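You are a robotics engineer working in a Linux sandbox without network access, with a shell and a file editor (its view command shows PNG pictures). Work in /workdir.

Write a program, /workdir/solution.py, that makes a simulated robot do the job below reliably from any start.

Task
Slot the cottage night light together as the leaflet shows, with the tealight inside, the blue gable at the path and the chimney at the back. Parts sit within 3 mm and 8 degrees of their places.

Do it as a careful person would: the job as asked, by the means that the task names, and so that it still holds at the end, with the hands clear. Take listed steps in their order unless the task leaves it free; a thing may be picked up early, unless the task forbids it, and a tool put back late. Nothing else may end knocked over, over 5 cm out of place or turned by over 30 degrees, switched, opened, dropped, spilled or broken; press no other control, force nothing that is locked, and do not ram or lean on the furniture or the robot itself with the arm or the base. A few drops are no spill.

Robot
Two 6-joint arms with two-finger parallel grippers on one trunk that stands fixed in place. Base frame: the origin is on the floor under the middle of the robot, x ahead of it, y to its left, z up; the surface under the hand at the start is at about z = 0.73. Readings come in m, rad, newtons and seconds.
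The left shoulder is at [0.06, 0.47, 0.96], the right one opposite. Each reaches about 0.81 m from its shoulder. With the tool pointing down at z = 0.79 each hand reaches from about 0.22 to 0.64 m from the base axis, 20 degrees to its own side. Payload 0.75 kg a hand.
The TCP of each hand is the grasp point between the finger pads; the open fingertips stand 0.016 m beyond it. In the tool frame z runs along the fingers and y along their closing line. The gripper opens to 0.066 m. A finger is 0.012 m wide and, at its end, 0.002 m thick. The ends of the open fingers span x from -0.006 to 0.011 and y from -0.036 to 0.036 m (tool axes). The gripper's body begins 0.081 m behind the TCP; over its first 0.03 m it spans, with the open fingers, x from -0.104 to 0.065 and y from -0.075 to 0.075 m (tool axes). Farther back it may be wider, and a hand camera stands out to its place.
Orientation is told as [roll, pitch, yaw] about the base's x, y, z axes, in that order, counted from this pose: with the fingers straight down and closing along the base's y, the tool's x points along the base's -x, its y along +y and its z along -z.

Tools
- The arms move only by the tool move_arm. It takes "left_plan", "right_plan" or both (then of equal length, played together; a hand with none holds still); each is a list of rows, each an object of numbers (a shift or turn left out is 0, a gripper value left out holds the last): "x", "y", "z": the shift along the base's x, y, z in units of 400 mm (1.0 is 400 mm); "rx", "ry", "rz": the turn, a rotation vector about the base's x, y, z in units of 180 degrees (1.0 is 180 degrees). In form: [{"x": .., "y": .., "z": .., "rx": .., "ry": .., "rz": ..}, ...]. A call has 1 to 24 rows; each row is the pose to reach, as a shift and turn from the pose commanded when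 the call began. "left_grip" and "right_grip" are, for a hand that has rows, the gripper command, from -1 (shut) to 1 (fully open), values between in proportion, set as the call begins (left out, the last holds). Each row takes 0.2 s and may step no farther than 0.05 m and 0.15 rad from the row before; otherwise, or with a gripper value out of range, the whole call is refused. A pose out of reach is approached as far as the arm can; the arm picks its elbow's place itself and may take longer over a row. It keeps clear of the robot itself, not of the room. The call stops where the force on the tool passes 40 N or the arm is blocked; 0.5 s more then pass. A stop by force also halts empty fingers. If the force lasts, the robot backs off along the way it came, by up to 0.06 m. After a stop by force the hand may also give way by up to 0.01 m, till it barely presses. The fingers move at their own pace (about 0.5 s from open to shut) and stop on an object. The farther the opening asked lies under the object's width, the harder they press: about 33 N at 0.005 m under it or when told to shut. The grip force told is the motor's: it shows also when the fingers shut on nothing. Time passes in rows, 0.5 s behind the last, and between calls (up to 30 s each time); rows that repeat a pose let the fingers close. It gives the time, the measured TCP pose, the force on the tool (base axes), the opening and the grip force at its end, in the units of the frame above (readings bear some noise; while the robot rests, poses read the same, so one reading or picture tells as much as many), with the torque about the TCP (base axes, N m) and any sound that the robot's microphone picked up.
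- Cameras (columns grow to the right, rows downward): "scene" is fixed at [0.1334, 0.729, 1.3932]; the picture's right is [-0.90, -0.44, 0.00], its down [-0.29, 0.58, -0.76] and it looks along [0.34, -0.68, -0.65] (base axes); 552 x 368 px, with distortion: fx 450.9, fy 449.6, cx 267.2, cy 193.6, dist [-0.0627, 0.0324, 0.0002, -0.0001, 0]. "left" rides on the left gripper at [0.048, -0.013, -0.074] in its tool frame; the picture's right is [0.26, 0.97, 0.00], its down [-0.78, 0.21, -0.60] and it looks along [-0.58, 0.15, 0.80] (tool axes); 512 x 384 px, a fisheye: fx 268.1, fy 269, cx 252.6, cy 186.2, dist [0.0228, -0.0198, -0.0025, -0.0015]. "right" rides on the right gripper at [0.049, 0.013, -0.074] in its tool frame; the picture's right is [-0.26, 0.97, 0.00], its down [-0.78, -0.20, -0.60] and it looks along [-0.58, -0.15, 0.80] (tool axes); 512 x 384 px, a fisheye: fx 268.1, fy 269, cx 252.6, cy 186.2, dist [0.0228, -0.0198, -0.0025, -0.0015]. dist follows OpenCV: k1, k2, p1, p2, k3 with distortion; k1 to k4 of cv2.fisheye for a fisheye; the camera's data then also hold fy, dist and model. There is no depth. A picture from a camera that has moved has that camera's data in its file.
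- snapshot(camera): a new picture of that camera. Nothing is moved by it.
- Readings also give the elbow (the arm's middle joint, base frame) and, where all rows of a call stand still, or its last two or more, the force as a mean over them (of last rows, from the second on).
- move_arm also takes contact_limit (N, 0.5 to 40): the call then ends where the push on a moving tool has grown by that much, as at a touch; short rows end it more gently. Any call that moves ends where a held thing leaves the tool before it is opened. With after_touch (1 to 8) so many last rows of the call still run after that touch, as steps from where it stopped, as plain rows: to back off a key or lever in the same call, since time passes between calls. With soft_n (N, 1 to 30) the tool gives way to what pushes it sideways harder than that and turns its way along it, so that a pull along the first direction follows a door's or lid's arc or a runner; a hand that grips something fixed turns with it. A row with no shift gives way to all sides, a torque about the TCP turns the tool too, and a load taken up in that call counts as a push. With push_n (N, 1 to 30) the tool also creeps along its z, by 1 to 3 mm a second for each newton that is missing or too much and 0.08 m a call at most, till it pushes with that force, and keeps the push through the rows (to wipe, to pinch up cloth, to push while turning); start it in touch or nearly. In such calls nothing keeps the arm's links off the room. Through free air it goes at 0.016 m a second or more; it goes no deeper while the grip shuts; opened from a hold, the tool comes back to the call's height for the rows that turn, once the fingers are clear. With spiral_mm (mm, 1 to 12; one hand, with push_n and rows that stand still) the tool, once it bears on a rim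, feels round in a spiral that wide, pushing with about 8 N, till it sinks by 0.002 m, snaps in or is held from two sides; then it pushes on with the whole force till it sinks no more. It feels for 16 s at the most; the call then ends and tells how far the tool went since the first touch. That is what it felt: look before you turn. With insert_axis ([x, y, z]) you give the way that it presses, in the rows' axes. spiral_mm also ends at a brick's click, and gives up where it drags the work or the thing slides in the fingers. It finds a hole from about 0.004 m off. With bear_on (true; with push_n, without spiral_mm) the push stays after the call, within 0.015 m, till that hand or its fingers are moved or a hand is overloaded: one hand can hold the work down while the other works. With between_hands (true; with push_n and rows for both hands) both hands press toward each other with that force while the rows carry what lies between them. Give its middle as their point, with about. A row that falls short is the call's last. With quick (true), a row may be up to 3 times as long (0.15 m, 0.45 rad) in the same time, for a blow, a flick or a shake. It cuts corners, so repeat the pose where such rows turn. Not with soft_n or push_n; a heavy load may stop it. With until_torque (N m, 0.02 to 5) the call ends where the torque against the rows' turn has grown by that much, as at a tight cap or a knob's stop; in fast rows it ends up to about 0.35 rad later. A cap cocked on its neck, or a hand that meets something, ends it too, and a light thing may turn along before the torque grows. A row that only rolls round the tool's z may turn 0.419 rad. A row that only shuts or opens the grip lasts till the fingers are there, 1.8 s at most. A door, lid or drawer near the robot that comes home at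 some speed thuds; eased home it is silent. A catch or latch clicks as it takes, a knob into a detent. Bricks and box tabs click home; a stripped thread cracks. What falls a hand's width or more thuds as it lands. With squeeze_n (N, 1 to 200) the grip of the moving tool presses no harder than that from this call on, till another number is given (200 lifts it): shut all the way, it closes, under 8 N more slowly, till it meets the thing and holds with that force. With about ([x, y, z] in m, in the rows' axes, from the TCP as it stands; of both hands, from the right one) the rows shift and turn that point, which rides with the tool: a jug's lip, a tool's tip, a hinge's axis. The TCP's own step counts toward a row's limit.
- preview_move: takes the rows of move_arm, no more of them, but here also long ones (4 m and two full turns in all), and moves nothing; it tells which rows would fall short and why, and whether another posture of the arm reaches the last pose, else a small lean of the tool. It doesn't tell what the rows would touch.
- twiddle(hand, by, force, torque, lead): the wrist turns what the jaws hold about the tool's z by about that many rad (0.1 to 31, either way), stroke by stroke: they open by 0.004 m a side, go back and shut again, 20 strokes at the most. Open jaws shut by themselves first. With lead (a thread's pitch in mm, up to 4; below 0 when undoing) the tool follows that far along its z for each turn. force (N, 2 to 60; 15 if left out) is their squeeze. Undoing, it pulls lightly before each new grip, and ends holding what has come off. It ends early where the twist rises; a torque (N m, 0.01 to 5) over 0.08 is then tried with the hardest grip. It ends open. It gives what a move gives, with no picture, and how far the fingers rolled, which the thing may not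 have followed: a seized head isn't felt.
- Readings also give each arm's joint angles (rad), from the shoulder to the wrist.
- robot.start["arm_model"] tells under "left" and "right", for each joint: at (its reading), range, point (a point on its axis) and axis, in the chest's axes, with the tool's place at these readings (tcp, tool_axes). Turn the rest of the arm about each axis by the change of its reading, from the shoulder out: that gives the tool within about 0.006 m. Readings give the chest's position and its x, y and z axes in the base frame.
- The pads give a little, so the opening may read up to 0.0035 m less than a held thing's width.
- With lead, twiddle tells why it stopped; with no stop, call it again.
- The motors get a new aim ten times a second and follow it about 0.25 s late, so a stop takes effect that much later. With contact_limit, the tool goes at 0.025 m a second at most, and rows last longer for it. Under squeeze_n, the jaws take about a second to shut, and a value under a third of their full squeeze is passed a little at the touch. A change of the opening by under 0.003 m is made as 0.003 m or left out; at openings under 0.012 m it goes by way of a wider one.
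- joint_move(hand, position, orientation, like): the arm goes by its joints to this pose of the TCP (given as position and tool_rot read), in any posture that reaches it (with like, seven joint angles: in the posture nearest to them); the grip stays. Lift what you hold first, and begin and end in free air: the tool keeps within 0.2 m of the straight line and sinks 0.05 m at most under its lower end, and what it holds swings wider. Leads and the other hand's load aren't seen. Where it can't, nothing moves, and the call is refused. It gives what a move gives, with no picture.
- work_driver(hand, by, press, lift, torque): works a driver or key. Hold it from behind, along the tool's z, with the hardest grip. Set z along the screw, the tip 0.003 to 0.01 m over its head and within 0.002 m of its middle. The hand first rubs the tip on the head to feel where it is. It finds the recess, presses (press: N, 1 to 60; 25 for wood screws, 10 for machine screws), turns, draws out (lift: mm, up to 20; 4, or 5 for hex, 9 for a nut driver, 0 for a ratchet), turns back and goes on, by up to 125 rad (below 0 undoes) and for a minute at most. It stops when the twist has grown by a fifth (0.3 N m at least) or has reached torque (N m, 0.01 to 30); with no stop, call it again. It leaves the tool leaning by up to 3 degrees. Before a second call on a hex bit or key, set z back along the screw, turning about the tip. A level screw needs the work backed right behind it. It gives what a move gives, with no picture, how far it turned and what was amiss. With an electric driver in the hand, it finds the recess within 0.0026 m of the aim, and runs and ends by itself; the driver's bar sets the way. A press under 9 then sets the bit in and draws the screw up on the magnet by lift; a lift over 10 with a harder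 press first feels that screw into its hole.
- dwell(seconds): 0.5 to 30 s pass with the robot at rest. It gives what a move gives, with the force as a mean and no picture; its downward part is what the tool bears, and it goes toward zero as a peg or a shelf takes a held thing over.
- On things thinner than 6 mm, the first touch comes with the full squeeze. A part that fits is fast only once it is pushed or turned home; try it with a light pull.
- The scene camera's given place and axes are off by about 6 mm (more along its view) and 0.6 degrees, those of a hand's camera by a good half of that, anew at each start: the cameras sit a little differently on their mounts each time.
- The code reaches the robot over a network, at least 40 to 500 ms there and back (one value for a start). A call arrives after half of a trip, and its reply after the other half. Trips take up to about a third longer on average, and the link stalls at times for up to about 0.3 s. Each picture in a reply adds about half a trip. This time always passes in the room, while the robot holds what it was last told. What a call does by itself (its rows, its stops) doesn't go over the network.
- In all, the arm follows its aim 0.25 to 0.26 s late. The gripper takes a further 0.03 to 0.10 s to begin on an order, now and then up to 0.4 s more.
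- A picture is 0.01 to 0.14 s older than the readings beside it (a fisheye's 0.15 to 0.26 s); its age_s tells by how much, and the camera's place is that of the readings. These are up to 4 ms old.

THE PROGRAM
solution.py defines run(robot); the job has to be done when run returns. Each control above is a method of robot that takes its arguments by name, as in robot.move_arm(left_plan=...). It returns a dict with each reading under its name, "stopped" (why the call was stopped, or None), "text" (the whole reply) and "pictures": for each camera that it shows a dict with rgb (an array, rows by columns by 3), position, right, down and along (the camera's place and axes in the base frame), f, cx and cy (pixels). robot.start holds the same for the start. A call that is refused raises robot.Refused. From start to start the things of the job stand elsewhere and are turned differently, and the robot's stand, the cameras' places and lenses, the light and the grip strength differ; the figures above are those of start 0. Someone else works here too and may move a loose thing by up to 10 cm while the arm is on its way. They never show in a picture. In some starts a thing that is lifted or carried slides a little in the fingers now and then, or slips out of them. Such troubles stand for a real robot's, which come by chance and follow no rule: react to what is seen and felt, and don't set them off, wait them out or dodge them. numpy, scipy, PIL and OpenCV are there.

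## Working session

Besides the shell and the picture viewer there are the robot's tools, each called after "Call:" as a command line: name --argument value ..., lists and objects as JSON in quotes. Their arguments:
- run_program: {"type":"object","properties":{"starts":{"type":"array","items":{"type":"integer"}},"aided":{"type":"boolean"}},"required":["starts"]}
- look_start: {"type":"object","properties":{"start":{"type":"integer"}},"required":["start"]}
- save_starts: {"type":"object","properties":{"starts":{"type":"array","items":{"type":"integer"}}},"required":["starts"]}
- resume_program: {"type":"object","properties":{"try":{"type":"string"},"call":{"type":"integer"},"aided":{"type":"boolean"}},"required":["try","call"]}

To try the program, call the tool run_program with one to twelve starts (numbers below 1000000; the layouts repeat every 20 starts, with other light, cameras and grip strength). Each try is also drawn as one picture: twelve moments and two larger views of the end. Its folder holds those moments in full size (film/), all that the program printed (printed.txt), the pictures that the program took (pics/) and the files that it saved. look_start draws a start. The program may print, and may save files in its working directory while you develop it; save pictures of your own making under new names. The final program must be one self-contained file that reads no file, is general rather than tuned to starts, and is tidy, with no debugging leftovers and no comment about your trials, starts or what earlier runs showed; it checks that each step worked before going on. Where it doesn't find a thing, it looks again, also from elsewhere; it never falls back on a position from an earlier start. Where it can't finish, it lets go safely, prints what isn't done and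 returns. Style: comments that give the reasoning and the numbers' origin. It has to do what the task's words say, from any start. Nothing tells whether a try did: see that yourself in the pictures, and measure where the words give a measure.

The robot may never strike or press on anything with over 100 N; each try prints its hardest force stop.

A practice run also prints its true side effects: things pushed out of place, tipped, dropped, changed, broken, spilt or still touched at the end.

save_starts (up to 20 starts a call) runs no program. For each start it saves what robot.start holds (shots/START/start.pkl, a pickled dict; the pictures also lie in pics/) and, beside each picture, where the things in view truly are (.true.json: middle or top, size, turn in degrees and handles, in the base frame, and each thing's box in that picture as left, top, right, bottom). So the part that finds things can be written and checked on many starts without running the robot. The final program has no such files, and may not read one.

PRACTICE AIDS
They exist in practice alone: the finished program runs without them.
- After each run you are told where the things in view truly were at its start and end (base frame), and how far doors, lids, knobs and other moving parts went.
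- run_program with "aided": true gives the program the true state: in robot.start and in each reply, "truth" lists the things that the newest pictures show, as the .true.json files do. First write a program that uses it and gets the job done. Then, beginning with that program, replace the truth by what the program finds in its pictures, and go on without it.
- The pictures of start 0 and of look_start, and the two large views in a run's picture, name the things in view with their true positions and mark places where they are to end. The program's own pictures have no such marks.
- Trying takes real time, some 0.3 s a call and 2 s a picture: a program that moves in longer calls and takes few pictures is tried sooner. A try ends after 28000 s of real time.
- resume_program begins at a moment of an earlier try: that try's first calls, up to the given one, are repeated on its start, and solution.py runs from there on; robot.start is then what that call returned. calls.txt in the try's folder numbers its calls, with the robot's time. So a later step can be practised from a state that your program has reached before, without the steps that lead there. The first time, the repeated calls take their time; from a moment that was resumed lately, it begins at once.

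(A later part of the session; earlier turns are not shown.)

```bash
cd /workdir; for s in 1 2 3 6 8 9 13 15; do echo "== $s: $(grep -E 'FAILED|STOPPED|SOUND|REFUSED|> park|> find_again|> set_down' runs/020_start$s/log.txt | cut -c1-120 | uniq -f1 | tr '\n' ';')"; tail -1 runs/020_start$s/log.txt; grep SLIDE runs/020_start$s/log.txt | python3 -c "
import sys,re
o=[]
for l in sys.stdin:
    v=[float(x) for x in re.findall(r'-?\d+\.\d*',l)]
    if max(map(abs,v[:3]))>2.3 or max(map(abs,v[3:]))>2.5: o.append(l.split('SLIDE')[1].split('[')[0].strip()[:7]+' %.0f,%.0f,%.0fdeg'%(v[0],v[2],v[4]))
print('   slides',o)"; done
```

```text
== 1: [509] > park roof;[509] FAILED roof no way to move the roof;[512] > park roof;[512] FAILED roof no way to move the roof;[515] > park roof;[515] FAILED roof no way to move the roof;[518] > park roof;[518] FAILED roof no way to move the roof;[521] > park roof;[521] FAILED roof no way to move the roof;
[525] cpu 118.192638294 wall 1044.6364288330078
   slides []
== 2: [503] > park roof;[525] > set_down right roof;
[1220] cpu 174.502457396 wall 2529.7694239616394
   slides ['window  1,6,-1deg', 'chimney -0,1,-4deg', 'pointed 1,2,4deg']
== 3: [471] FAILED roof the roof isn't where it was;[474] > find_again roof;
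[1100] cpu 145.223107862 wall 2415.940658092499
   slides []
== 6: 
[1189] cpu 157.403138233 wall 2426.23938703537
   slides ['tabbed  0,4,0deg']
== 8: [95] > park tealight;[116] > set_down right tealight;[133] > park chimney pot;[152] > set_down right chimney pot;[181] FAILED tealight the fingers met something on their way down to the base;[1122] > park snowman;[1140] > set_down right snowman;
[1458] cpu 172.255346394 wall 2788.1668689250946
   slides ['window  0,4,0deg', 'chimney 0,-1,4deg']
== 9: [82] > park tealight;[97] > set_down right tealight;[130] STOPPED stopped in row 24 (left hand): the force on the tool passed its limit at 40 N (the readings are from after;[131] FAILED tealight the left arm was stopped: stopped in row 24 (left hand): the force on the tool passed its limit at;[133] STOPPED stopped in row 2 (left hand): the held thing left the tool; the commanded pose is now the measured one;    log('FAILED',part.name,trouble); part.failures += 1; recover(room);
[134] cpu 56.131165142 wall 338.8882031440735
   slides []
== 13: [85] > park snowman;[101] > set_down right snowman;
[1314] cpu 159.686854579 wall 2533.551395177841
   slides ['blue ga 0,6,-1deg', 'window  -0,9,1deg', 'tabbed  -1,4,0deg', 'pointed 1,4,4deg', 'pointed 3,-0,0deg', 'fence 1,3,1deg']
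== 15: [78] > park tealight;[92] > set_down right tealight;[108] > park roof;[121] > set_down right roof;
[1306] cpu 139.519771819 wall 2532.6069037914276
   slides []
```

```bash
cd /workdir; ls; wc -l src/* dev/*.py
```

```text
build.py
dev
old
pics
runs
shots
solution.py
src
start0
v
   110 src/00_head.py
   206 src/10_shapes.py
   124 src/12_parts.py
    88 src/15_belief.py
   238 src/20_vision.py
   300 src/30_arm.py
    90 src/35_kit.py
   215 src/40_room.py
   251 src/50_find.py
   136 src/60_plan.py
   208 src/65_work.py
   116 src/70_job.py
    30 dev/c1.py
    19 dev/c2.py
    31 dev/c3.py
    31 dev/c4.py
    19 dev/c5.py
     1 dev/cfg.py
    62 dev/dv.py
     8 dev/f1.py
     6 dev/f2.py
    32 dev/f3.py
    11 dev/f4.py
    24 dev/f5.py
    38 dev/geo.py
   132 dev/hooks.py
    38 dev/j1.py
    35 dev/jsim.py
    21 dev/kin.py
     8 dev/l1.py
    14 dev/m1.py
    24 dev/m2.py
    49 dev/m3.py
    39 dev/m4.py
    61 dev/m5.py
    11 dev/m6.py
    12 dev/mont.py
    11 dev/p1.py
    17 dev/p2.py
     8 dev/p3.py
    12 dev/p4.py
     8 dev/rc.py
    14 dev/replay.py
    19 dev/s1.py
    10 dev/s2.py
     9 dev/s3.py
    21 dev/s4.py
    15 dev/s5.py
    15 dev/t1.py
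    17 dev/x1.py
    27 dev/x2.py
     6 dev/x3.py
     9 dev/x4.py
    12 dev/x5.py
    15 dev/x6.py
    54 dev/x_base.py
  3137 total
```

```bash
cd /workdir; cat src/00_head.py src/10_shapes.py src/12_parts.py
```

```text
"""Slots the cottage night light together."""

from itertools import product

import cv2
import numpy as np
from scipy.spatial import ConvexHull
from scipy.spatial.transform import Rotation

MM = 0.001
DEG = np.pi / 180
UP = np.array([0.0, 0.0, 1.0])


# ---------------------------------------------------------------------------------------------
# Poses: 4 x 4 matrices
# ---------------------------------------------------------------------------------------------

def pose(place=(0, 0, 0), turn=None):
    T = np.eye(4)
    T[:3, 3] = place
    if turn is not None:
        T[:3, :3] = turn
    return T


def rot(vector):
    return cv2.Rodrigues(np.asarray(vector, float))[0]


def rot_vector(R):
    return Rotation.from_matrix(R).as_rotvec()


def nudge(six):
    """The pose of a shift (first three numbers) and a rotation vector (last three)."""
    return pose(six[:3], rot(six[3:6]))


def as_six(T):
    return np.r_[T[:3, 3], rot_vector(T[:3, :3])]


def flat(x=0.0, y=0.0, z=0.0, yaw=0.0):
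    return pose((x, y, z), rot((0, 0, yaw)))


def inv(T):
    return pose(-T[:3, :3].T @ T[:3, 3], T[:3, :3].T)


def adjoint(T):
    """Turns a small shift and turn in T's own axes into a twist (shift at the origin, turn) outside."""
    R = T[:3, :3]
    return np.block([[R, np.cross(T[:3, 3], R.T).T], [np.zeros((3, 3)), R]])


def between(A, B, share):
    """The pose that lies this share of the way from A to B."""
    turn = rot(rot_vector(B[:3, :3] @ A[:3, :3].T) * share)
    return pose(A[:3, 3] + share * (B[:3, 3] - A[:3, 3]), turn @ A[:3, :3])


def apart(A, B):
    """Distance and angle between two poses."""
    return norm(A[:3, 3] - B[:3, 3]), norm(rot_vector(A[:3, :3].T @ B[:3, :3]))


def carry(T, points):
    """The points under the pose T, or under each of several poses."""
    shift = T[:3, 3] if T.ndim == 2 else T[..., None, :3, 3]
    return np.asarray(points, float) @ np.swapaxes(T[..., :3, :3], -1, -2) + shift


def shifted(T, by):
    """T moved along the axes of the frame that it is given in."""
    return pose(by) @ T


def yaw_of(T):
    return np.arctan2(T[1, 0], T[0, 0])


def tilt_of(T):
    return np.arccos(np.clip(T[2, 2], -1, 1))


def wrap(angle):
    return (angle + np.pi) % (2 * np.pi) - np.pi


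def unit(v):
    v = np.asarray(v, float)
    return v / (np.linalg.norm(v, axis=-1, keepdims=True) + 1e-12)


def norm(v):
    return np.linalg.norm(v, axis=-1)


def swing(a, b):
    """The least rotation that turns the direction a into b."""
    axis = np.cross(unit(a), unit(b))
    return rot(unit(axis) * np.arctan2(norm(axis), unit(a) @ unit(b)))


def spread(x, y, z, about_x, about_y, about_z):
    """Six standard deviations, given in millimetres and degrees."""
    return np.array([x * MM, y * MM, z * MM, about_x * DEG, about_y * DEG, about_z * DEG])


# ---------------------------------------------------------------------------------------------
# Shapes: solids that know their edges and what they hide
# ---------------------------------------------------------------------------------------------

# Surfaces, as the mean and the spread of ln(red/green) and ln(blue/green) once the table is made
# neutral. HOLE and GRIP are only known to be dark, ANY stands for what lies behind an outline.
WOOD, PLY, BURNT, BLUE, GREEN, RED, CLAY, WHITE, BLACK, SLATE, STONE, AMBER, FLAME, HOLE, GRIP, ANY = range(16)
TINTS = np.array([
    (0.12, -0.36, 0.07, 0.13), (0.08, -0.30, 0.08, 0.13), (0.22, -0.12, 0.14, 0.14),
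    (-0.38, 0.36, 0.16, 0.14), (-0.50, -0.36, 0.22, 0.20), (1.00, 0.02, 0.30, 0.14),
    (0.42, -0.36, 0.14, 0.18), (0.00, 0.03, 0.06, 0.08), (0.00, 0.05, 0.15, 0.15),
    (-0.09, 0.15, 0.06, 0.08), (0.27, -0.25, 0.10, 0.12), (0.25, -0.85, 0.14, 0.35),
    (0.14, -0.58, 0.10, 0.20), (0.0, 0.0, 9.0, 9.0), (0.00, 0.04, 0.10, 0.12), (0.0, 0.0, 9.0, 9.0)])
# Rank of brightness; surfaces two ranks apart always show which of them is the darker.
SHADES = np.array([4, 3, 1, 2, 2, 2, 2, 5, 0, 2, 2, 3, 4, 0, 0, np.nan])
BEARINGS = unit([way for way in product((-1, 0, 1), repeat=3) if any(way)])


class Shape:
    """Edges, cut into short pieces, and the volumes that can hide them. Built in millimetres."""

    PIECE = 2.0  # about three pixels at the working distance of 0.18 m

    def __init__(self):
        self.edges = []
        self.volumes = []
        self.corners = np.zeros((0, 3))
        self.bounds = []  # for each volume some directions, and how far it reaches along each
        self.probes = np.zeros((0, 3))  # points on the volumes' hulls, at most 7 mm apart along any edge

    def edge(self, a, b, faces, smooth=False):
        """faces: twice (outward normal, way into the face, its width, its surface)."""
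        self.edges.append(np.r_[a, b, smooth, np.hstack(faces[0]), np.hstack(faces[1])])

    def volume(self, points, inside):
        points = np.array(points, float)
        self.volumes.append((points.min(0), points.max(0), inside))
        self.corners = np.vstack([self.corners, points * MM])
        hull = ConvexHull(points)
        ways = np.vstack([BEARINGS, unit(np.unique(hull.equations[:, :3].round(3), axis=0))])
        self.bounds.append((ways, (points * MM @ ways.T).max(0)))
        probes = np.vstack([points[hull.vertices]] + [np.linspace(a, b, int(norm(a - b) / 3) + 2) for face in points[hull.simplices]
                                                      for a, b in zip(face, np.roll(face, 1, 0))])
        self.probes = np.vstack([self.probes, probes[np.unique(np.floor(probes / 4), axis=0, return_index=True)[1]] * MM])

    def prism(self, outline, y0, y1, cap, rim, breadth=15.0, pieces=()):
        """A counter-clockwise outline in x and z, drawn out from y0 to y1. A hollow one may give its convex pieces."""
        p = np.array([(x, 0, z) for x, z in outline], float)
        way = unit(np.roll(p, -1, 0) - p)
        length = norm(np.roll(p, -1, 0) - p)
        out = np.c_[way[:, 2], 0 * length, -way[:, 0]]
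        for i in range(len(p)):
            for y, side in ((y0, -1), (y1, 1)):
                self.edge(p[i] + (0, y, 0), p[(i + 1) % len(p)] + (0, y, 0),
                          [((0, side, 0), -out[i], breadth, cap), (out[i], (0, -side, 0), y1 - y0, rim)])
            self.edge(p[i] + (0, y0, 0), p[i] + (0, y1, 0),
                      [(out[i], way[i], length[i], rim), (out[i - 1], -way[i - 1], length[i - 1], rim)])
        for piece in pieces:
            self.block([(x, y, z) for x, z in piece for y in (y0, y1)])
        if pieces:
            return self
        low = p.min(0)[::2] - 1
        mask = np.zeros(((p.max(0)[::2] - low + 2) * 5).astype(int)[::-1], np.uint8)
        cv2.fillPoly(mask, [np.round((p[:, ::2] - low) * 5).astype(np.int32)], 1)
        mask = cv2.erode(mask, np.ones((5, 5), np.uint8)) > 0

        def inside(q):
            ij = np.clip(np.round((q[..., ::2] - low) * 5).astype(int), 0, np.array(mask.shape[::-1]) - 1)
            return mask[ij[..., 1], ij[..., 0]]
        self.volume(np.vstack([p + (0, y0, 0), p + (0, y1, 0)]), inside)
        return self

    def lathe(self, profile, at=(0, 0, 0), sides=32):
        """(radius, z, surface of the next stretch), from the foot's axis outward and up."""
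        angles = np.arange(sides + 1) * 2 * np.pi / sides
        spoke = np.c_[np.cos(angles), np.sin(angles), 0 * angles]
        middle, chord = unit(spoke[1:] + spoke[:-1]), unit(spoke[1:] - spoke[:-1])
        up = np.array([0.0, 0, 1])
        rz = np.array([q[:2] for q in profile], float)
        way, length = unit(np.diff(rz, axis=0)), norm(np.diff(rz, axis=0))
        ring = rz[:, None, :1] * spoke + rz[:, None, 1:] * up + at
        for i in range(len(way)):
            out, along = way[i, 1] * middle - way[i, 0] * up, way[i, 0] * middle + way[i, 1] * up
            surface = profile[i][2]
            for k in range(sides):
                if abs(way[i, 1]) > 0.1:
                    self.edge(ring[i, k], ring[i + 1, k], [(out[k], chord[k], np.inf, surface),
                                                           (out[k - 1], -chord[k - 1], np.inf, surface)], True)
                if i:
                    before = profile[i - 1][2]
                    smooth = way[i] @ way[i - 1] > 0.6 and surface == before
                    self.edge(ring[i, k], ring[i, k + 1], [
                        (out[k], along[k], np.inf if smooth else length[i], surface),
                        (way[i - 1, 1] * middle[k] - way[i - 1, 0] * up,
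                         -way[i - 1, 0] * middle[k] - way[i - 1, 1] * up,
                         np.inf if smooth else length[i - 1], before)], smooth)
        rising = rz[:np.argmax(rz[:, 1]) + 1]

        def inside(q):
            q = q - at
            return np.hypot(q[..., 0], q[..., 1]) < np.interp(q[..., 2], rising[:, 1], rising[:, 0]) - 0.4
        self.volume(ring[:, :-1:2].reshape(-1, 3), inside)
        return self

    def block(self, points, surface=None):
        """The convex hull of some points; without a surface it only hides and obstructs."""
        points = np.array(points, float)
        hull = ConvexHull(points)
        planes = hull.equations
        for i, corners in enumerate(hull.simplices if surface is not None else ()):
            for j in hull.neighbors[i]:
                if i < j and planes[i, :3] @ planes[j, :3] < 0.995:
                    a, b = points[np.intersect1d(corners, hull.simplices[j])]
                    faces = []
                    for k in (i, j):
                        way = unit(np.cross(planes[k, :3], b - a))
                        reach = (points[np.abs(points @ planes[k, :3] + planes[k, 3]) < 0.3] - a) @ way
                        reach = reach[np.argmax(np.abs(reach))]
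                        faces.append((planes[k, :3], way * np.sign(reach), abs(reach), surface))
                    self.edge(a, b, faces)
        planes = np.unique(planes.round(4), axis=0)
        self.volume(points, lambda q: (q @ planes[:, :3].T + planes[:, 3]).max(-1) < -0.3)
        return self

    def mark(self, points, normal, surface, around):
        """A convex patch on a face: a slot's mouth, a window or a painted spot."""
        points = np.array(points, float)
        for a, b in zip(points, np.roll(points, -1, 0)):
            way = unit(np.cross(normal, b - a))
            way *= np.sign((points.mean(0) - a) @ way)
            self.edge(a, b, [(normal, -way, 15.0, around), (normal, way, ((points - a) @ way).max(), surface)])
        return self

    def done(self):
        edges = np.array(self.edges).reshape(-1, 23)
        counts = np.ceil(norm(edges[:, 3:6] - edges[:, :3]) / self.PIECE).astype(int)
        edges = np.repeat(edges, counts, 0)
        part = np.concatenate([(np.arange(n) + 0.5) / n for n in counts] + [[]])[:, None]
        self.points = (edges[:, :3] + part * (edges[:, 3:6] - edges[:, :3])) * MM
        self.spans = (edges[:, 3:6] - edges[:, :3]) / np.repeat(counts, counts)[:, None] * MM
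        self.smooth = edges[:, 6] > 0
        faces = edges[:, 7:].reshape(-1, 2, 8)
        self.normals, self.ways = faces[..., :3], faces[..., 3:6]
        self.widths, self.surfaces = faces[..., 6] * MM, faces[..., 7].astype(int)
        self.middle = (self.corners.min(0) + self.corners.max(0)) / 2
        self.radius = norm(self.corners - self.middle).max()
        return self

    def distance(self, points):
        """How far the points (own frame) are from the shape at least; negative inside."""
        return np.min([(points @ ways.T - reach).max(-1) for ways, reach in self.bounds], axis=0)

    def hides(self, points, eye):
        """Which of the points the shape hides from the eye, all in the shape's own frame."""
        points = points / MM
        way = eye / MM - points
        length = norm(way)
        way = way / length[:, None] + 1e-9
        hidden = np.zeros(len(points), bool)
        for low, high, inside in self.volumes:
            if (eye / MM > low).all() and (eye / MM < high).all() and inside(eye / MM):
                continue  # the camera's own case
            a, b = (low + 0.25 - points) / way, (high - 0.25 - points) / way
            enter, leave = np.minimum(a, b).max(1).clip(0), np.minimum(np.maximum(a, b).min(1), length)
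            k = np.nonzero((leave > enter) & ~hidden)[0]
            if len(k):
                t = enter[k, None] + (leave - enter)[k, None] * np.linspace(0.01, 0.99, 24)
                hidden[k] = inside(points[k, None] + t[..., None] * way[k, None]).any(1)
        return hidden


NEAR = 0.05  # wider gaps aren't told apart


def clearance(these, those):
    """The least gap between two groups of solids, each solid a shape and its pose."""
    least = NEAR
    for b, B in those:
        outside = inv(B)
        for a, A in these:
            T = outside @ A
            if b.distance(carry(T, a.middle)) - a.radius < least:
                for one, other, T in ((a, b, T), (b, a, inv(T))):
                    points = carry(T, one.probes)
                    points = points[norm(points - other.middle) < other.radius + least]
                    least = other.distance(points).min(initial=least)
    return least


def oblong(x, y, half_x, half_y):
    return [(x + i * half_x, y + j * half_y) for i, j in ((-1, -1), (1, -1), (1, 1), (-1, 1))]


def oval(x, y, half_x, half_y, sides=24):
    return [(x + half_x * np.cos(a), y + half_y * np.sin(a)) for a in np.arange(sides) * 2 * np.pi / sides]


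def box(xs, ys, zs):
    return [(x, y, z) for x in xs for y in ys for z in zs]


def mirrored(half):
    """A whole outline from its right half, which is given from the bottom up."""
    return list(half) + [(-x, z) for x, z in half[::-1] if x > 0]



# ---------------------------------------------------------------------------------------------
# The kit, in millimetres, as measured in close pictures. A panel's frame has x along it, y through
# it and z up from the edge that it stands on. The base's frame lies on its top, the path toward -y.
# ---------------------------------------------------------------------------------------------

PITCH = 0.82  # rise over run of gables and roof
TIERS = [(24, 0), (13, 20), (19, 20), (9, 40), (14.2, 40)]
GABLE_SLOTS, RECESS, SNOWMAN_HOLE = ((0, -10), (0, 54)), (0, 22), (-75, -30)
TREE_SLOTS, FENCE_SLOTS = ((-88, 25), (88, 25)), ((-65, -65), (65, -65))
SLOT = 2.3  # half the width of every slot, for 4 mm plywood
BASE_HEIGHT, RACK_HEIGHT = 16 * MM, 12 * MM
RACK_HOLE = np.array([75, -70, 0]) * MM  # for the snowman, in the right rack


def level(points, z=0):
    return [(x, y, z) for x, y in points]


def base_shape():
    shape = Shape().block(box((-120, 120), (-80, 80), (-16, 0)), WOOD)
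    holes = [oblong(*at, half, SLOT) for slots, half in ((GABLE_SLOTS, 20.3), (TREE_SLOTS, 12.3), (FENCE_SLOTS, 18.3))
             for at in slots]
    for hole in holes + [oval(*RECESS, 19.4, 19.4, 48), oval(*SNOWMAN_HOLE, 6.6, 6.6)]:
        shape.mark(level(hole), UP, HOLE, WOOD)
    for stone in ((-2.3, -24.4), (2.2, -39.2), (-2.4, -53.9), (2.2, -68.5)):
        shape.mark(level(oval(*stone, 8.3, 5.8)), UP, STONE, WOOD)
    return shape.done()


def rack_shape():
    return Shape().block(box((-120, 120), (-140, 140), (-12, 0)), SLATE).done()


def tab(half):
    return [(half - 1.4, -9.5), (half, -8), (half, 0)]


def panel(half_outline, paint, windows=(), patches=()):
    """windows: x, z and half the size of a window of four panes."""
    shape = Shape().prism(mirrored(half_outline), -2, 2, paint, BURNT)
    panes = [oblong(x + i * (half + 0.9) / 2, z + j * (half + 0.9) / 2, (half - 0.9) / 2, (half - 0.9) / 2)
             for x, z, half in windows for i in (-1, 1) for j in (-1, 1)]
    for side in (-1, 1):
        for patch in panes + list(patches):
            shape.mark([(x, 2 * side, z) for x, z in patch], (0, side, 0), AMBER, paint)
    return shape.done()


def gable_shape(door):
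    outline = tab(20) + [(46, 0), (46, 50.3), (39.5, 55.6), (38.35, 54), (38.35, 26), (33.65, 26), (33.65, 58),
                         (32.5, 61.3), (0, 88)]
    if door:
        return panel(outline, BLUE, [(0, 58.2, 5.2)])
    return panel(outline, PLY, [(-15, 28, 6.3), (15, 28, 6.3)])


def wall_shape():
    return panel([(28.45, 0), (29.65, 2.5), (29.65, 26.3), (34.35, 26.3), (34.35, 2.5), (35.55, 0), (44, 0), (44, 52)],
                 PLY, [(-13, 28, 6.25), (13, 28, 6.25)])


def tabbed_shape():
    return panel(tab(12) + TIERS + [(5, 59.5), (2.35, 56.5), (2.35, 30)], GREEN)


def pointed_shape():
    return panel([(2.35, 30), (2.35, 2.8), (3.6, 0)] + TIERS + [(0, 71)], GREEN)


def fence_shape():
    pickets = [(x + dx, z) for x in (25, 12.5)
               for dx, z in ((4.7, 23.2), (0, 28.4), (-4.7, 23.2), (-4.7, 16.2), (-7.8, 16.2))]
    return panel(tab(18) + [(29.7, 0)] + pickets + [(4.7, 23.2), (0, 28.4)], WHITE)


PEG = (0, 32.5, 16.5)  # its foot, in the roof's frame: y along the ridge, from the peak of the underside


def roof_shape():
    slope, bar = [(0, 0), (54.1, -44.4), (56.1, -42), (5.4, -0.4)], oblong(0, 8.25, 5.4, 8.25)
    shape = Shape().prism(mirrored(slope + [(5.4, 16.5)]), -50, 50, RED, RED, 3, [slope, [(-x, z) for x, z in slope], bar])
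    return shape.lathe([(3.6, 0, RED), (3.6, 9.6, RED), (3, 10.5, RED), (0, 10.5, RED)], PEG, 16).done()


def tealight_shape():
    shape = Shape().lathe([(0, 0, WHITE), (18.2, 0, WHITE), (19, 1.4, WHITE), (19, 23, WHITE), (0, 23, WHITE)])
    return shape.lathe([(2.6, 23, FLAME), (4.5, 29, FLAME), (3.5, 33.7, FLAME), (0, 41.4, FLAME)], sides=12).done()


def pot_shape():
    shape = Shape().lathe([(0, 0, CLAY), (8.8, 0, CLAY), (8.8, 23, CLAY), (10.6, 23, CLAY), (10.6, 27, CLAY), (0, 27, CLAY)])
    for z, side in ((0, -1), (27, 1)):
        shape.mark(level(oval(0, 0, 4.2, 4.2, 16), z), (0, 0, side), HOLE, CLAY)
    return shape.done()


def snowman_shape():
    """Its frame lies under its body; the peg hangs below."""
    return Shape().lathe([(0, -10, WHITE), (5.1, -10, WHITE), (6.3, -8.5, WHITE), (6.3, 0, WHITE), (9, 0, WHITE),
                          (11.2, 3.4, WHITE), (11.2, 12.5, WHITE), (7, 18.2, RED), (7, 20.8, WHITE), (6.5, 21.5, WHITE),
                          (6.5, 32, BLACK), (8, 32, BLACK), (8, 33.4, BLACK), (5, 33.4, BLACK), (5, 41, BLACK),
                          (0, 41, BLACK)], sides=24).done()


def finger_shape(side):
    """In the tool's frame with the grip shut: a wedge that is thinnest at its tip, and its knuckle."""
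    wedge = box((-0.7, 9.3), (0.1, 1.6), (15,)) + box((-25.9, 23.85), (7, 31), (-56,))
    knuckle = [(x, y, z) for x, z in oval(16, -57, 13, 14, 8) + [(-26, -54), (-24, -85), (22, -85)] for y in (5.5, 30)]
    return Shape().block(np.array(wedge) * (1, side, 1), GRIP).block(np.array(knuckle) * (1, side, 1)).done()


def solid(*boxes):
    shape = Shape()
    for sides in boxes:
        shape.block(box(*sides))
    return shape.done()


def housing_shape():
    """The fingers' rail, the cameras on both sides of it, and the wrist, in the tool's frame."""
    return solid(((-22, 22), (-75, 75), (-112, -81)), ((-104, -45), (-32, 32), (-150, -100)),
                 ((25, 65), (-28, 28), (-102, -66)), ((-45, 30), (-32, 32), (-225, -112)))
```

```bash
cd /workdir; cat src/15_belief.py src/20_vision.py
```

```text
# ---------------------------------------------------------------------------------------------
# Belief: one Kalman filter holds the errors of both arms, of their cameras and of all things
# ---------------------------------------------------------------------------------------------

class Belief:
    def __init__(self):
        self.frames = []
        self.covariance = np.zeros((0, 0))

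    def root(self):
        """A matrix that turns independent unit errors into errors of all the frames."""
        values, vectors = np.linalg.eigh(self.covariance)
        return vectors[:, values > 1e-11] * np.sqrt(values[values > 1e-11])

    def correct(self, change, covariance):
        for frame in self.frames:
            frame.absorb(change[frame.slot])
        self.covariance = covariance

    def observe(self, frame, seen, camera, doubt):
        """The camera, taken to be where it is believed, saw the frame at the pose seen."""
        slope = adjoint(inv(frame.pose())) @ (frame.twists() - camera.twists())
        gain = self.covariance @ slope.T @ np.linalg.inv(slope @ self.covariance @ slope.T + np.diag(doubt ** 2))
        self.correct(gain @ as_six(inv(frame.pose()) @ seen), self.covariance - gain @ slope @ self.covariance)

    def saved(self):
        return self.covariance.copy(), [dict(vars(frame)) for frame in self.frames]

    def restore(self, saved):
        self.covariance = saved[0].copy()
        for frame, fields in zip(self.frames, saved[1]):
            vars(frame).update(fields)


class Frame:
    """A pose in its parent's frame, with six errors in the belief: a shift and a turn in its own axes."""

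    def __init__(self, belief, parent=None, local=np.eye(4), doubt=np.zeros(6)):
        self.belief = belief
        self.slot = slice(len(belief.covariance), len(belief.covariance) + 6)
        belief.frames.append(self)
        belief.covariance = np.pad(belief.covariance, (0, 6))
        self.attach(parent, local, doubt)

    def attach(self, parent, local, doubt):
        self.parent, self.local = parent, local
        self.fade(0)
        self.loosen(doubt)

    def fade(self, kept):
        self.belief.covariance[self.slot] *= kept
        self.belief.covariance[:, self.slot] *= kept

    def loosen(self, doubt, axes=None):
        """Adds doubt, in the frame's own axes or in those of another pose in the room."""
        root = np.diag(doubt) if axes is None else adjoint(inv(self.pose()) @ axes) * doubt
        self.belief.covariance[self.slot, self.slot] += root @ root.T

    def absorb(self, change):
        self.local = self.local @ nudge(change)

    def pose(self, change=None):
        local = self.local if change is None else self.local @ nudge(change[self.slot])
        return local if self.parent is None else self.parent.pose(change) @ local

    def twists(self, change=None):
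        """How the frame moves in the room with each error of the belief."""
        twists = np.zeros((6, len(self.belief.covariance))) if self.parent is None else self.parent.twists(change)
        twists[:, self.slot] = adjoint(self.pose(change))
        return twists

    def doubt(self, other):
        """The standard deviations of this frame's pose against another's, in its own axes."""
        slope = adjoint(inv(self.pose())) @ (self.twists() - other.twists())
        return np.sqrt(np.diag(slope @ self.belief.covariance @ slope.T).clip(0))


class Body(Frame):
    """A frame with a shape. It hides and obstructs only while its place is known."""

    def __init__(self, belief, name, shape, parent=None):
        super().__init__(belief, parent)
        self.name, self.shape, self.known = name, shape, parent is not None

    def middle(self):
        return carry(self.pose(), self.shape.middle)


# ---------------------------------------------------------------------------------------------
# Vision: shapes are fitted to the edges in the hand cameras' pictures
# ---------------------------------------------------------------------------------------------

def sample(image, uv):
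    """The image at these pixel places, of any leading shape."""
    flat_uv = uv.reshape(len(uv), -1, 2).astype(np.float32)
    values = cv2.remap(image, flat_uv, None, cv2.INTER_LINEAR, borderMode=cv2.BORDER_REPLICATE)
    return values.reshape(uv.shape[:-1] + image.shape[2:])


def tint(rgb):
    logs = np.log(rgb + 8.0)  # the 8 keeps the grain of dark pixels from passing for colour
    return logs[..., ::2] - logs[..., 1:2]


def likeness(tints, surfaces):
    """0 to 1: how well these tints go with these surfaces."""
    known = TINTS[surfaces]
    return np.exp(-0.5 * (((tints - known[..., :2]) / known[..., 2:]) ** 2).sum(-1))


def table_tint(rgb):
    """The commonest tint among the light pixels is that of the grey table."""
    small = cv2.blur(rgb.astype(np.float32), (5, 5))[::3, ::3].reshape(-1, 3)
    tints = tint(small[(small.max(1) < 250) & (small[:, 1] > np.percentile(small[:, 1], 55))])
    middle = np.array([0.0, -0.05])
    for width in (0.08, 0.05, 0.03, 0.03, 0.03):
        weights = np.exp(-0.5 * (norm(tints - middle) / width) ** 2) + 1e-12
        middle = weights @ tints / weights.sum()
    return middle


def hidden(points, eye, screens):
    """Which points the screens, each a shape and its pose, hide from the eye."""
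    result = np.zeros(len(points), bool)
    sight = unit(points - eye)
    for shape, T in screens:
        middle = carry(T, shape.middle) - eye
        k = np.nonzero(~result & (middle @ middle - (sight @ middle) ** 2 < shape.radius ** 2))[0]
        if len(k):
            result[k] = shape.hides(carry(inv(T), points[k]), carry(inv(T), eye))
    return result


class Lens:
    """OpenCV's fisheye."""

    def __init__(self, data):
        self.focal = np.array([data["f"], data["fy"]])
        self.centre = np.array([data["cx"], data["cy"]])
        self.bend = np.asarray(data["dist"], float)
        self.size = np.array(data["rgb"].shape[1::-1])

    def pixels(self, points):
        across = np.hypot(points[..., 0], points[..., 1]) + 1e-12
        angle = np.arctan2(across, points[..., 2]).clip(0, 1.3)
        scale = angle * (1 + angle ** 2 * np.polyval(self.bend[::-1], angle ** 2)) / across
        return points[..., :2] * scale[..., None] * self.focal + self.centre

    def shows(self, points, screens=(), border=4):
        """Which points lie in the picture and behind no screen, all in the camera's frame."""
        uv = self.pixels(points)
        seen = (uv > border).all(1) & (uv < self.size - 1 - border).all(1)
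        seen &= norm((uv - self.centre) / self.focal) < 0.98  # farther out the lens goes black
        seen[seen] = ~hidden(points[seen], np.zeros(3), screens)
        return seen


class Picture:
    """A picture with its colour cast taken out, and the frame of the camera that took it."""

    def __init__(self, rgb, cast, lens, camera):
        self.rgb = (rgb * np.exp([-cast[0], 0, -cast[1]])).astype(np.float32)
        self.lens, self.camera = lens, camera


class Edges:
    """The visible pieces of one shape's edges, and the steps in the picture that may be theirs."""

    def __init__(self, picture, shape, T, screens):
        self.picture = picture
        lens = picture.lens
        sight = inv(T)[:3, 3] - shape.points
        distance = norm(sight)
        facing = np.einsum("nij,nj->ni", shape.normals, sight) / distance[:, None]
        with np.errstate(invalid="ignore"):
            wide = shape.widths * facing * lens.focal[0] / distance[:, None]  # in pixels
        front = facing > 0
        k = np.nonzero(np.where(shape.smooth, front[:, 0] != front[:, 1], front.any(1)))[0]
        k = k[lens.shows(carry(T, shape.points[k]), screens)]
        # Side a is the face that shows wider; side b is the other face, or what lies behind.
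        a = np.argmax(np.where(front[k], wide[k], -1), axis=1)
        wide_a, wide_b = wide[k, a], np.where(front[k, 1 - a], wide[k, 1 - a], np.inf)
        surfaces = np.c_[shape.surfaces[k, a], np.where(front[k, 1 - a] & (wide_b > 0.7), shape.surfaces[k, 1 - a], ANY)]
        points = carry(T, shape.points[k])
        uv = lens.pixels(points)
        along = lens.pixels(points + shape.spans[k] @ T[:3, :3].T) - uv
        inward = lens.pixels(points + shape.ways[k, a] @ T[:3, :3].T * 1e-4) - uv
        across = unit(along)[:, ::-1] * (1, -1)
        across *= np.where((across * inward).sum(1) > 0, -1, 1)[:, None]
        # A face that shows narrower than two pixels melts into its neighbours.
        keep = (wide_a > 2) & ((wide_b > 2) | (wide_b <= 0.7)) & (norm(along) > 0.5)
        self.index, self.uv, self.across, self.surfaces = k[keep], uv[keep], across[keep], surfaces[keep]
        self.weights = np.minimum(norm(along[keep]) / 3, 1)
        # Faces of one paint may be lit alike, so their crease need not show.
        self.telling = self.weights * (self.surfaces[:, 0] != self.surfaces[:, 1])
        points = points[keep]
        pull = np.stack([((lens.pixels(points + step) - self.uv) * self.across).sum(1)
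                         for step in np.eye(3) * 1e-5], axis=1) / 1e-5
        self.by_twist = np.hstack([pull, np.cross(points, pull)])  # pixels across, for a twist in the camera's frame

    def search(self, reach):
        """Keeps for each piece the three likeliest steps within reach (pixels) across it."""
        steps = np.arange(-np.ceil(reach) - 2.5, np.ceil(reach) + 2.6, 0.5)
        line = self.uv[:, None] + steps[:, None] * self.across[:, None]
        along = self.across[:, None, ::-1] * (1, -1)
        colours = sum(sample(self.picture.rgb, line + k * along) for k in (-1, 0, 1)) / 3
        slope = norm(colours[:, 2:] - colours[:, :-2])[:, 2:-2] + norm(colours[:, 4:] - colours[:, :-4])[:, 1:-1] / 2
        before, here, after = slope[:, :-2], slope[:, 1:-1], slope[:, 2:]
        side_a, side_b = colours[:, :-8], colours[:, 8:]
        strength = here / (colours[:, 4:-4].mean(-1) + 30)
        score = strength ** 2 / (strength ** 2 + 0.15 ** 2) * ((here > before) & (here >= after))
        inner, outer = self.surfaces.T[:, :, None]
        score *= (0.03 + 0.97 * likeness(tint(side_a), inner) ** 0.5) * (0.03 + 0.97 * likeness(tint(side_b), outer) ** 0.5)
        # An outline seldom has the same strong paint behind it; such a step is rather a crease.
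        score *= 1 - 0.7 * ((outer == ANY) & np.isin(inner, (RED, GREEN, BLUE, CLAY))) * likeness(tint(side_b), inner) ** 0.5
        rank = SHADES[inner] - SHADES[outer]
        lighter = np.where(np.isin(inner, (GRIP, BLACK)) & (outer == ANY), -1, np.where(np.abs(rank) >= 2, np.sign(rank), 0))
        score *= np.where((side_a - side_b).sum(-1) * lighter < 0, 0.03, 1)
        peak = steps[4:-4] + 0.25 * ((before - after) / np.minimum(before - 2 * here + after, -1e-6)).clip(-1, 1)
        best = np.argsort(-score, axis=1)[:, :3]
        self.offsets, self.scores = np.take_along_axis(peak, best, 1), np.take_along_axis(score, best, 1)


class Fit:
    """Finds the change of the belief that lays the wanted bodies' edges on the pictures' edges.

    It works on x, the errors counted in their standard deviations. The belief stays as it is until
    accept() is called. With a seed above 0 the search begins at a random place within the doubt.
    """

    STRAY = 0.08  # a step that scores less than this is as likely to be clutter
    ENOUGH = 0.5  # of a body's edges have to be found; clutter alone gives up to about 0.35

    def __init__(self, pictures, wanted, seed=0):
        self.pictures, self.wanted, self.belief = pictures, wanted, wanted[0].belief
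        self.root = self.belief.root()
        self.random = np.random.default_rng(seed)
        self.x = self.random.normal(size=self.root.shape[1]) * (0.8 if seed else 0)
        self.information = np.eye(len(self.x))
        self.hits = np.zeros(0, bool)
        for step, size in ((self.sweep, 1), (self.sweep, 0.3), (self.polish, 1.2), (self.polish, 0.6)):
            if not self.linearise(size if step == self.sweep else 0):
                break
            step(size)

    def linearise(self, share):
        change = self.root @ self.x
        poses = {body: body.pose(change) for body in self.belief.frames
                 if isinstance(body, Body) and (body.known or body in self.wanted)}
        self.found, slopes = [], []
        for picture in self.pictures:
            view = inv(picture.camera.pose(change))
            screens = [(body.shape, view @ T) for body, T in poses.items()]
            for body in self.wanted:
                edges = Edges(picture, body.shape, view @ poses[body], screens)
                if len(edges.uv):
                    twists = adjoint(view) @ (body.twists(change) - picture.camera.twists(change))
                    slopes.append(edges.by_twist @ (twists @ self.root))
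                    edges.search(np.clip(2.5 * share * np.percentile(norm(slopes[-1]), 80), 3, 24))
                    self.found.append((body, edges))
        if self.found:
            self.slope = np.vstack(slopes)  # pixels for each standard deviation
            self.offsets, self.scores, self.weights = (np.concatenate([getattr(edges, field) for _, edges in self.found])
                                                       for field in ("offsets", "scores", "weights"))
        return self.found

    def sweep(self, share):
        """Tries many x at once and draws them together, so that a wrong edge can't trap the fit."""
        k = self.random.permutation(len(self.slope))[:400]
        _, sizes, ways = np.linalg.svd(self.slope[k] / np.sqrt(len(k)), full_matrices=False)
        ways = ways[:min(10, np.sum(sizes * share > 0.35))]  # the few ways in which the doubt shows
        if not len(ways):
            return
        slope, offsets, scores = (a.astype(np.float32) for a in (self.slope[k] @ ways.T, self.offsets[k], self.scores[k]))
        weights = self.weights[k] * len(self.slope) / len(k)
        middle, root = np.zeros(len(ways)), np.eye(len(ways)) * share
        for _ in range(7):
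            tries = middle + self.random.normal(size=(300, len(middle))) @ root.T
            tries[0] = middle
            blur = max(1.0, 0.35 * np.median(norm(slope @ root)))
            miss = ((tries @ slope.T).astype(np.float32)[..., None] - offsets) / np.float32(blur)
            merit = (scores / (1 + miss * miss)).max(-1) @ weights / 2 - 0.5 * ((tries + ways @ self.x) ** 2).sum(1)
            best = tries[np.argsort(-merit)[:30]]
            middle = best.mean(0)
            root = np.linalg.cholesky(0.75 * np.atleast_2d(np.cov(best.T)) + 0.25 * root @ root.T)
        self.x += middle @ ways

    def polish(self, blur):
        """Least squares on the steps near the edges, each weighted by how likely it is the right one."""
        move = np.zeros(len(self.x))
        for _ in range(6):
            miss = self.offsets - (self.slope @ move)[:, None]
            trust = self.scores * np.exp(-0.5 * (miss / blur) ** 2)
            trust /= trust.sum(1, keepdims=True) + self.STRAY
            # Neighbouring pieces share their errors, so each counts as good to one pixel only.
            self.information = self.slope.T @ ((self.weights * trust.sum(1))[:, None] * self.slope) + np.eye(len(move))
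            move += np.linalg.solve(self.information, self.slope.T @ (self.weights * (trust * miss).sum(1)) - move - self.x)
        self.x += move
        self.hits = (self.scores * (np.abs(miss) < 1.0)).max(1) > 0.15

    def count(self, body, paint=None):
        """How many pieces of the body's edges, or of those of one paint, were found, and how many should show."""
        found = total = first = 0
        for other, edges in self.found:
            if other is body:
                weights = edges.telling if paint is None else edges.telling * (edges.surfaces == paint).any(1)
                found += weights @ self.hits[first:first + len(edges.uv)]
                total += weights.sum()
            first += len(edges.uv)
        return found, total

    def support(self, body, paint=None):
        """The share of the body's edges that were found; a few pieces alone don't count for much."""
        found, total = self.count(body, paint)
        return found / (total + 4)

    def misses(self, body):
        return self.count(body)[1] > 12 and self.support(body) < self.ENOUGH

    def merit(self):
        return sum(2 * found - total for found, total in map(self.count, self.wanted)) - 0.5 * self.x @ self.x

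    def accept(self):
        self.belief.correct(self.root @ self.x, self.root @ np.linalg.solve(self.information, self.root.T))
```

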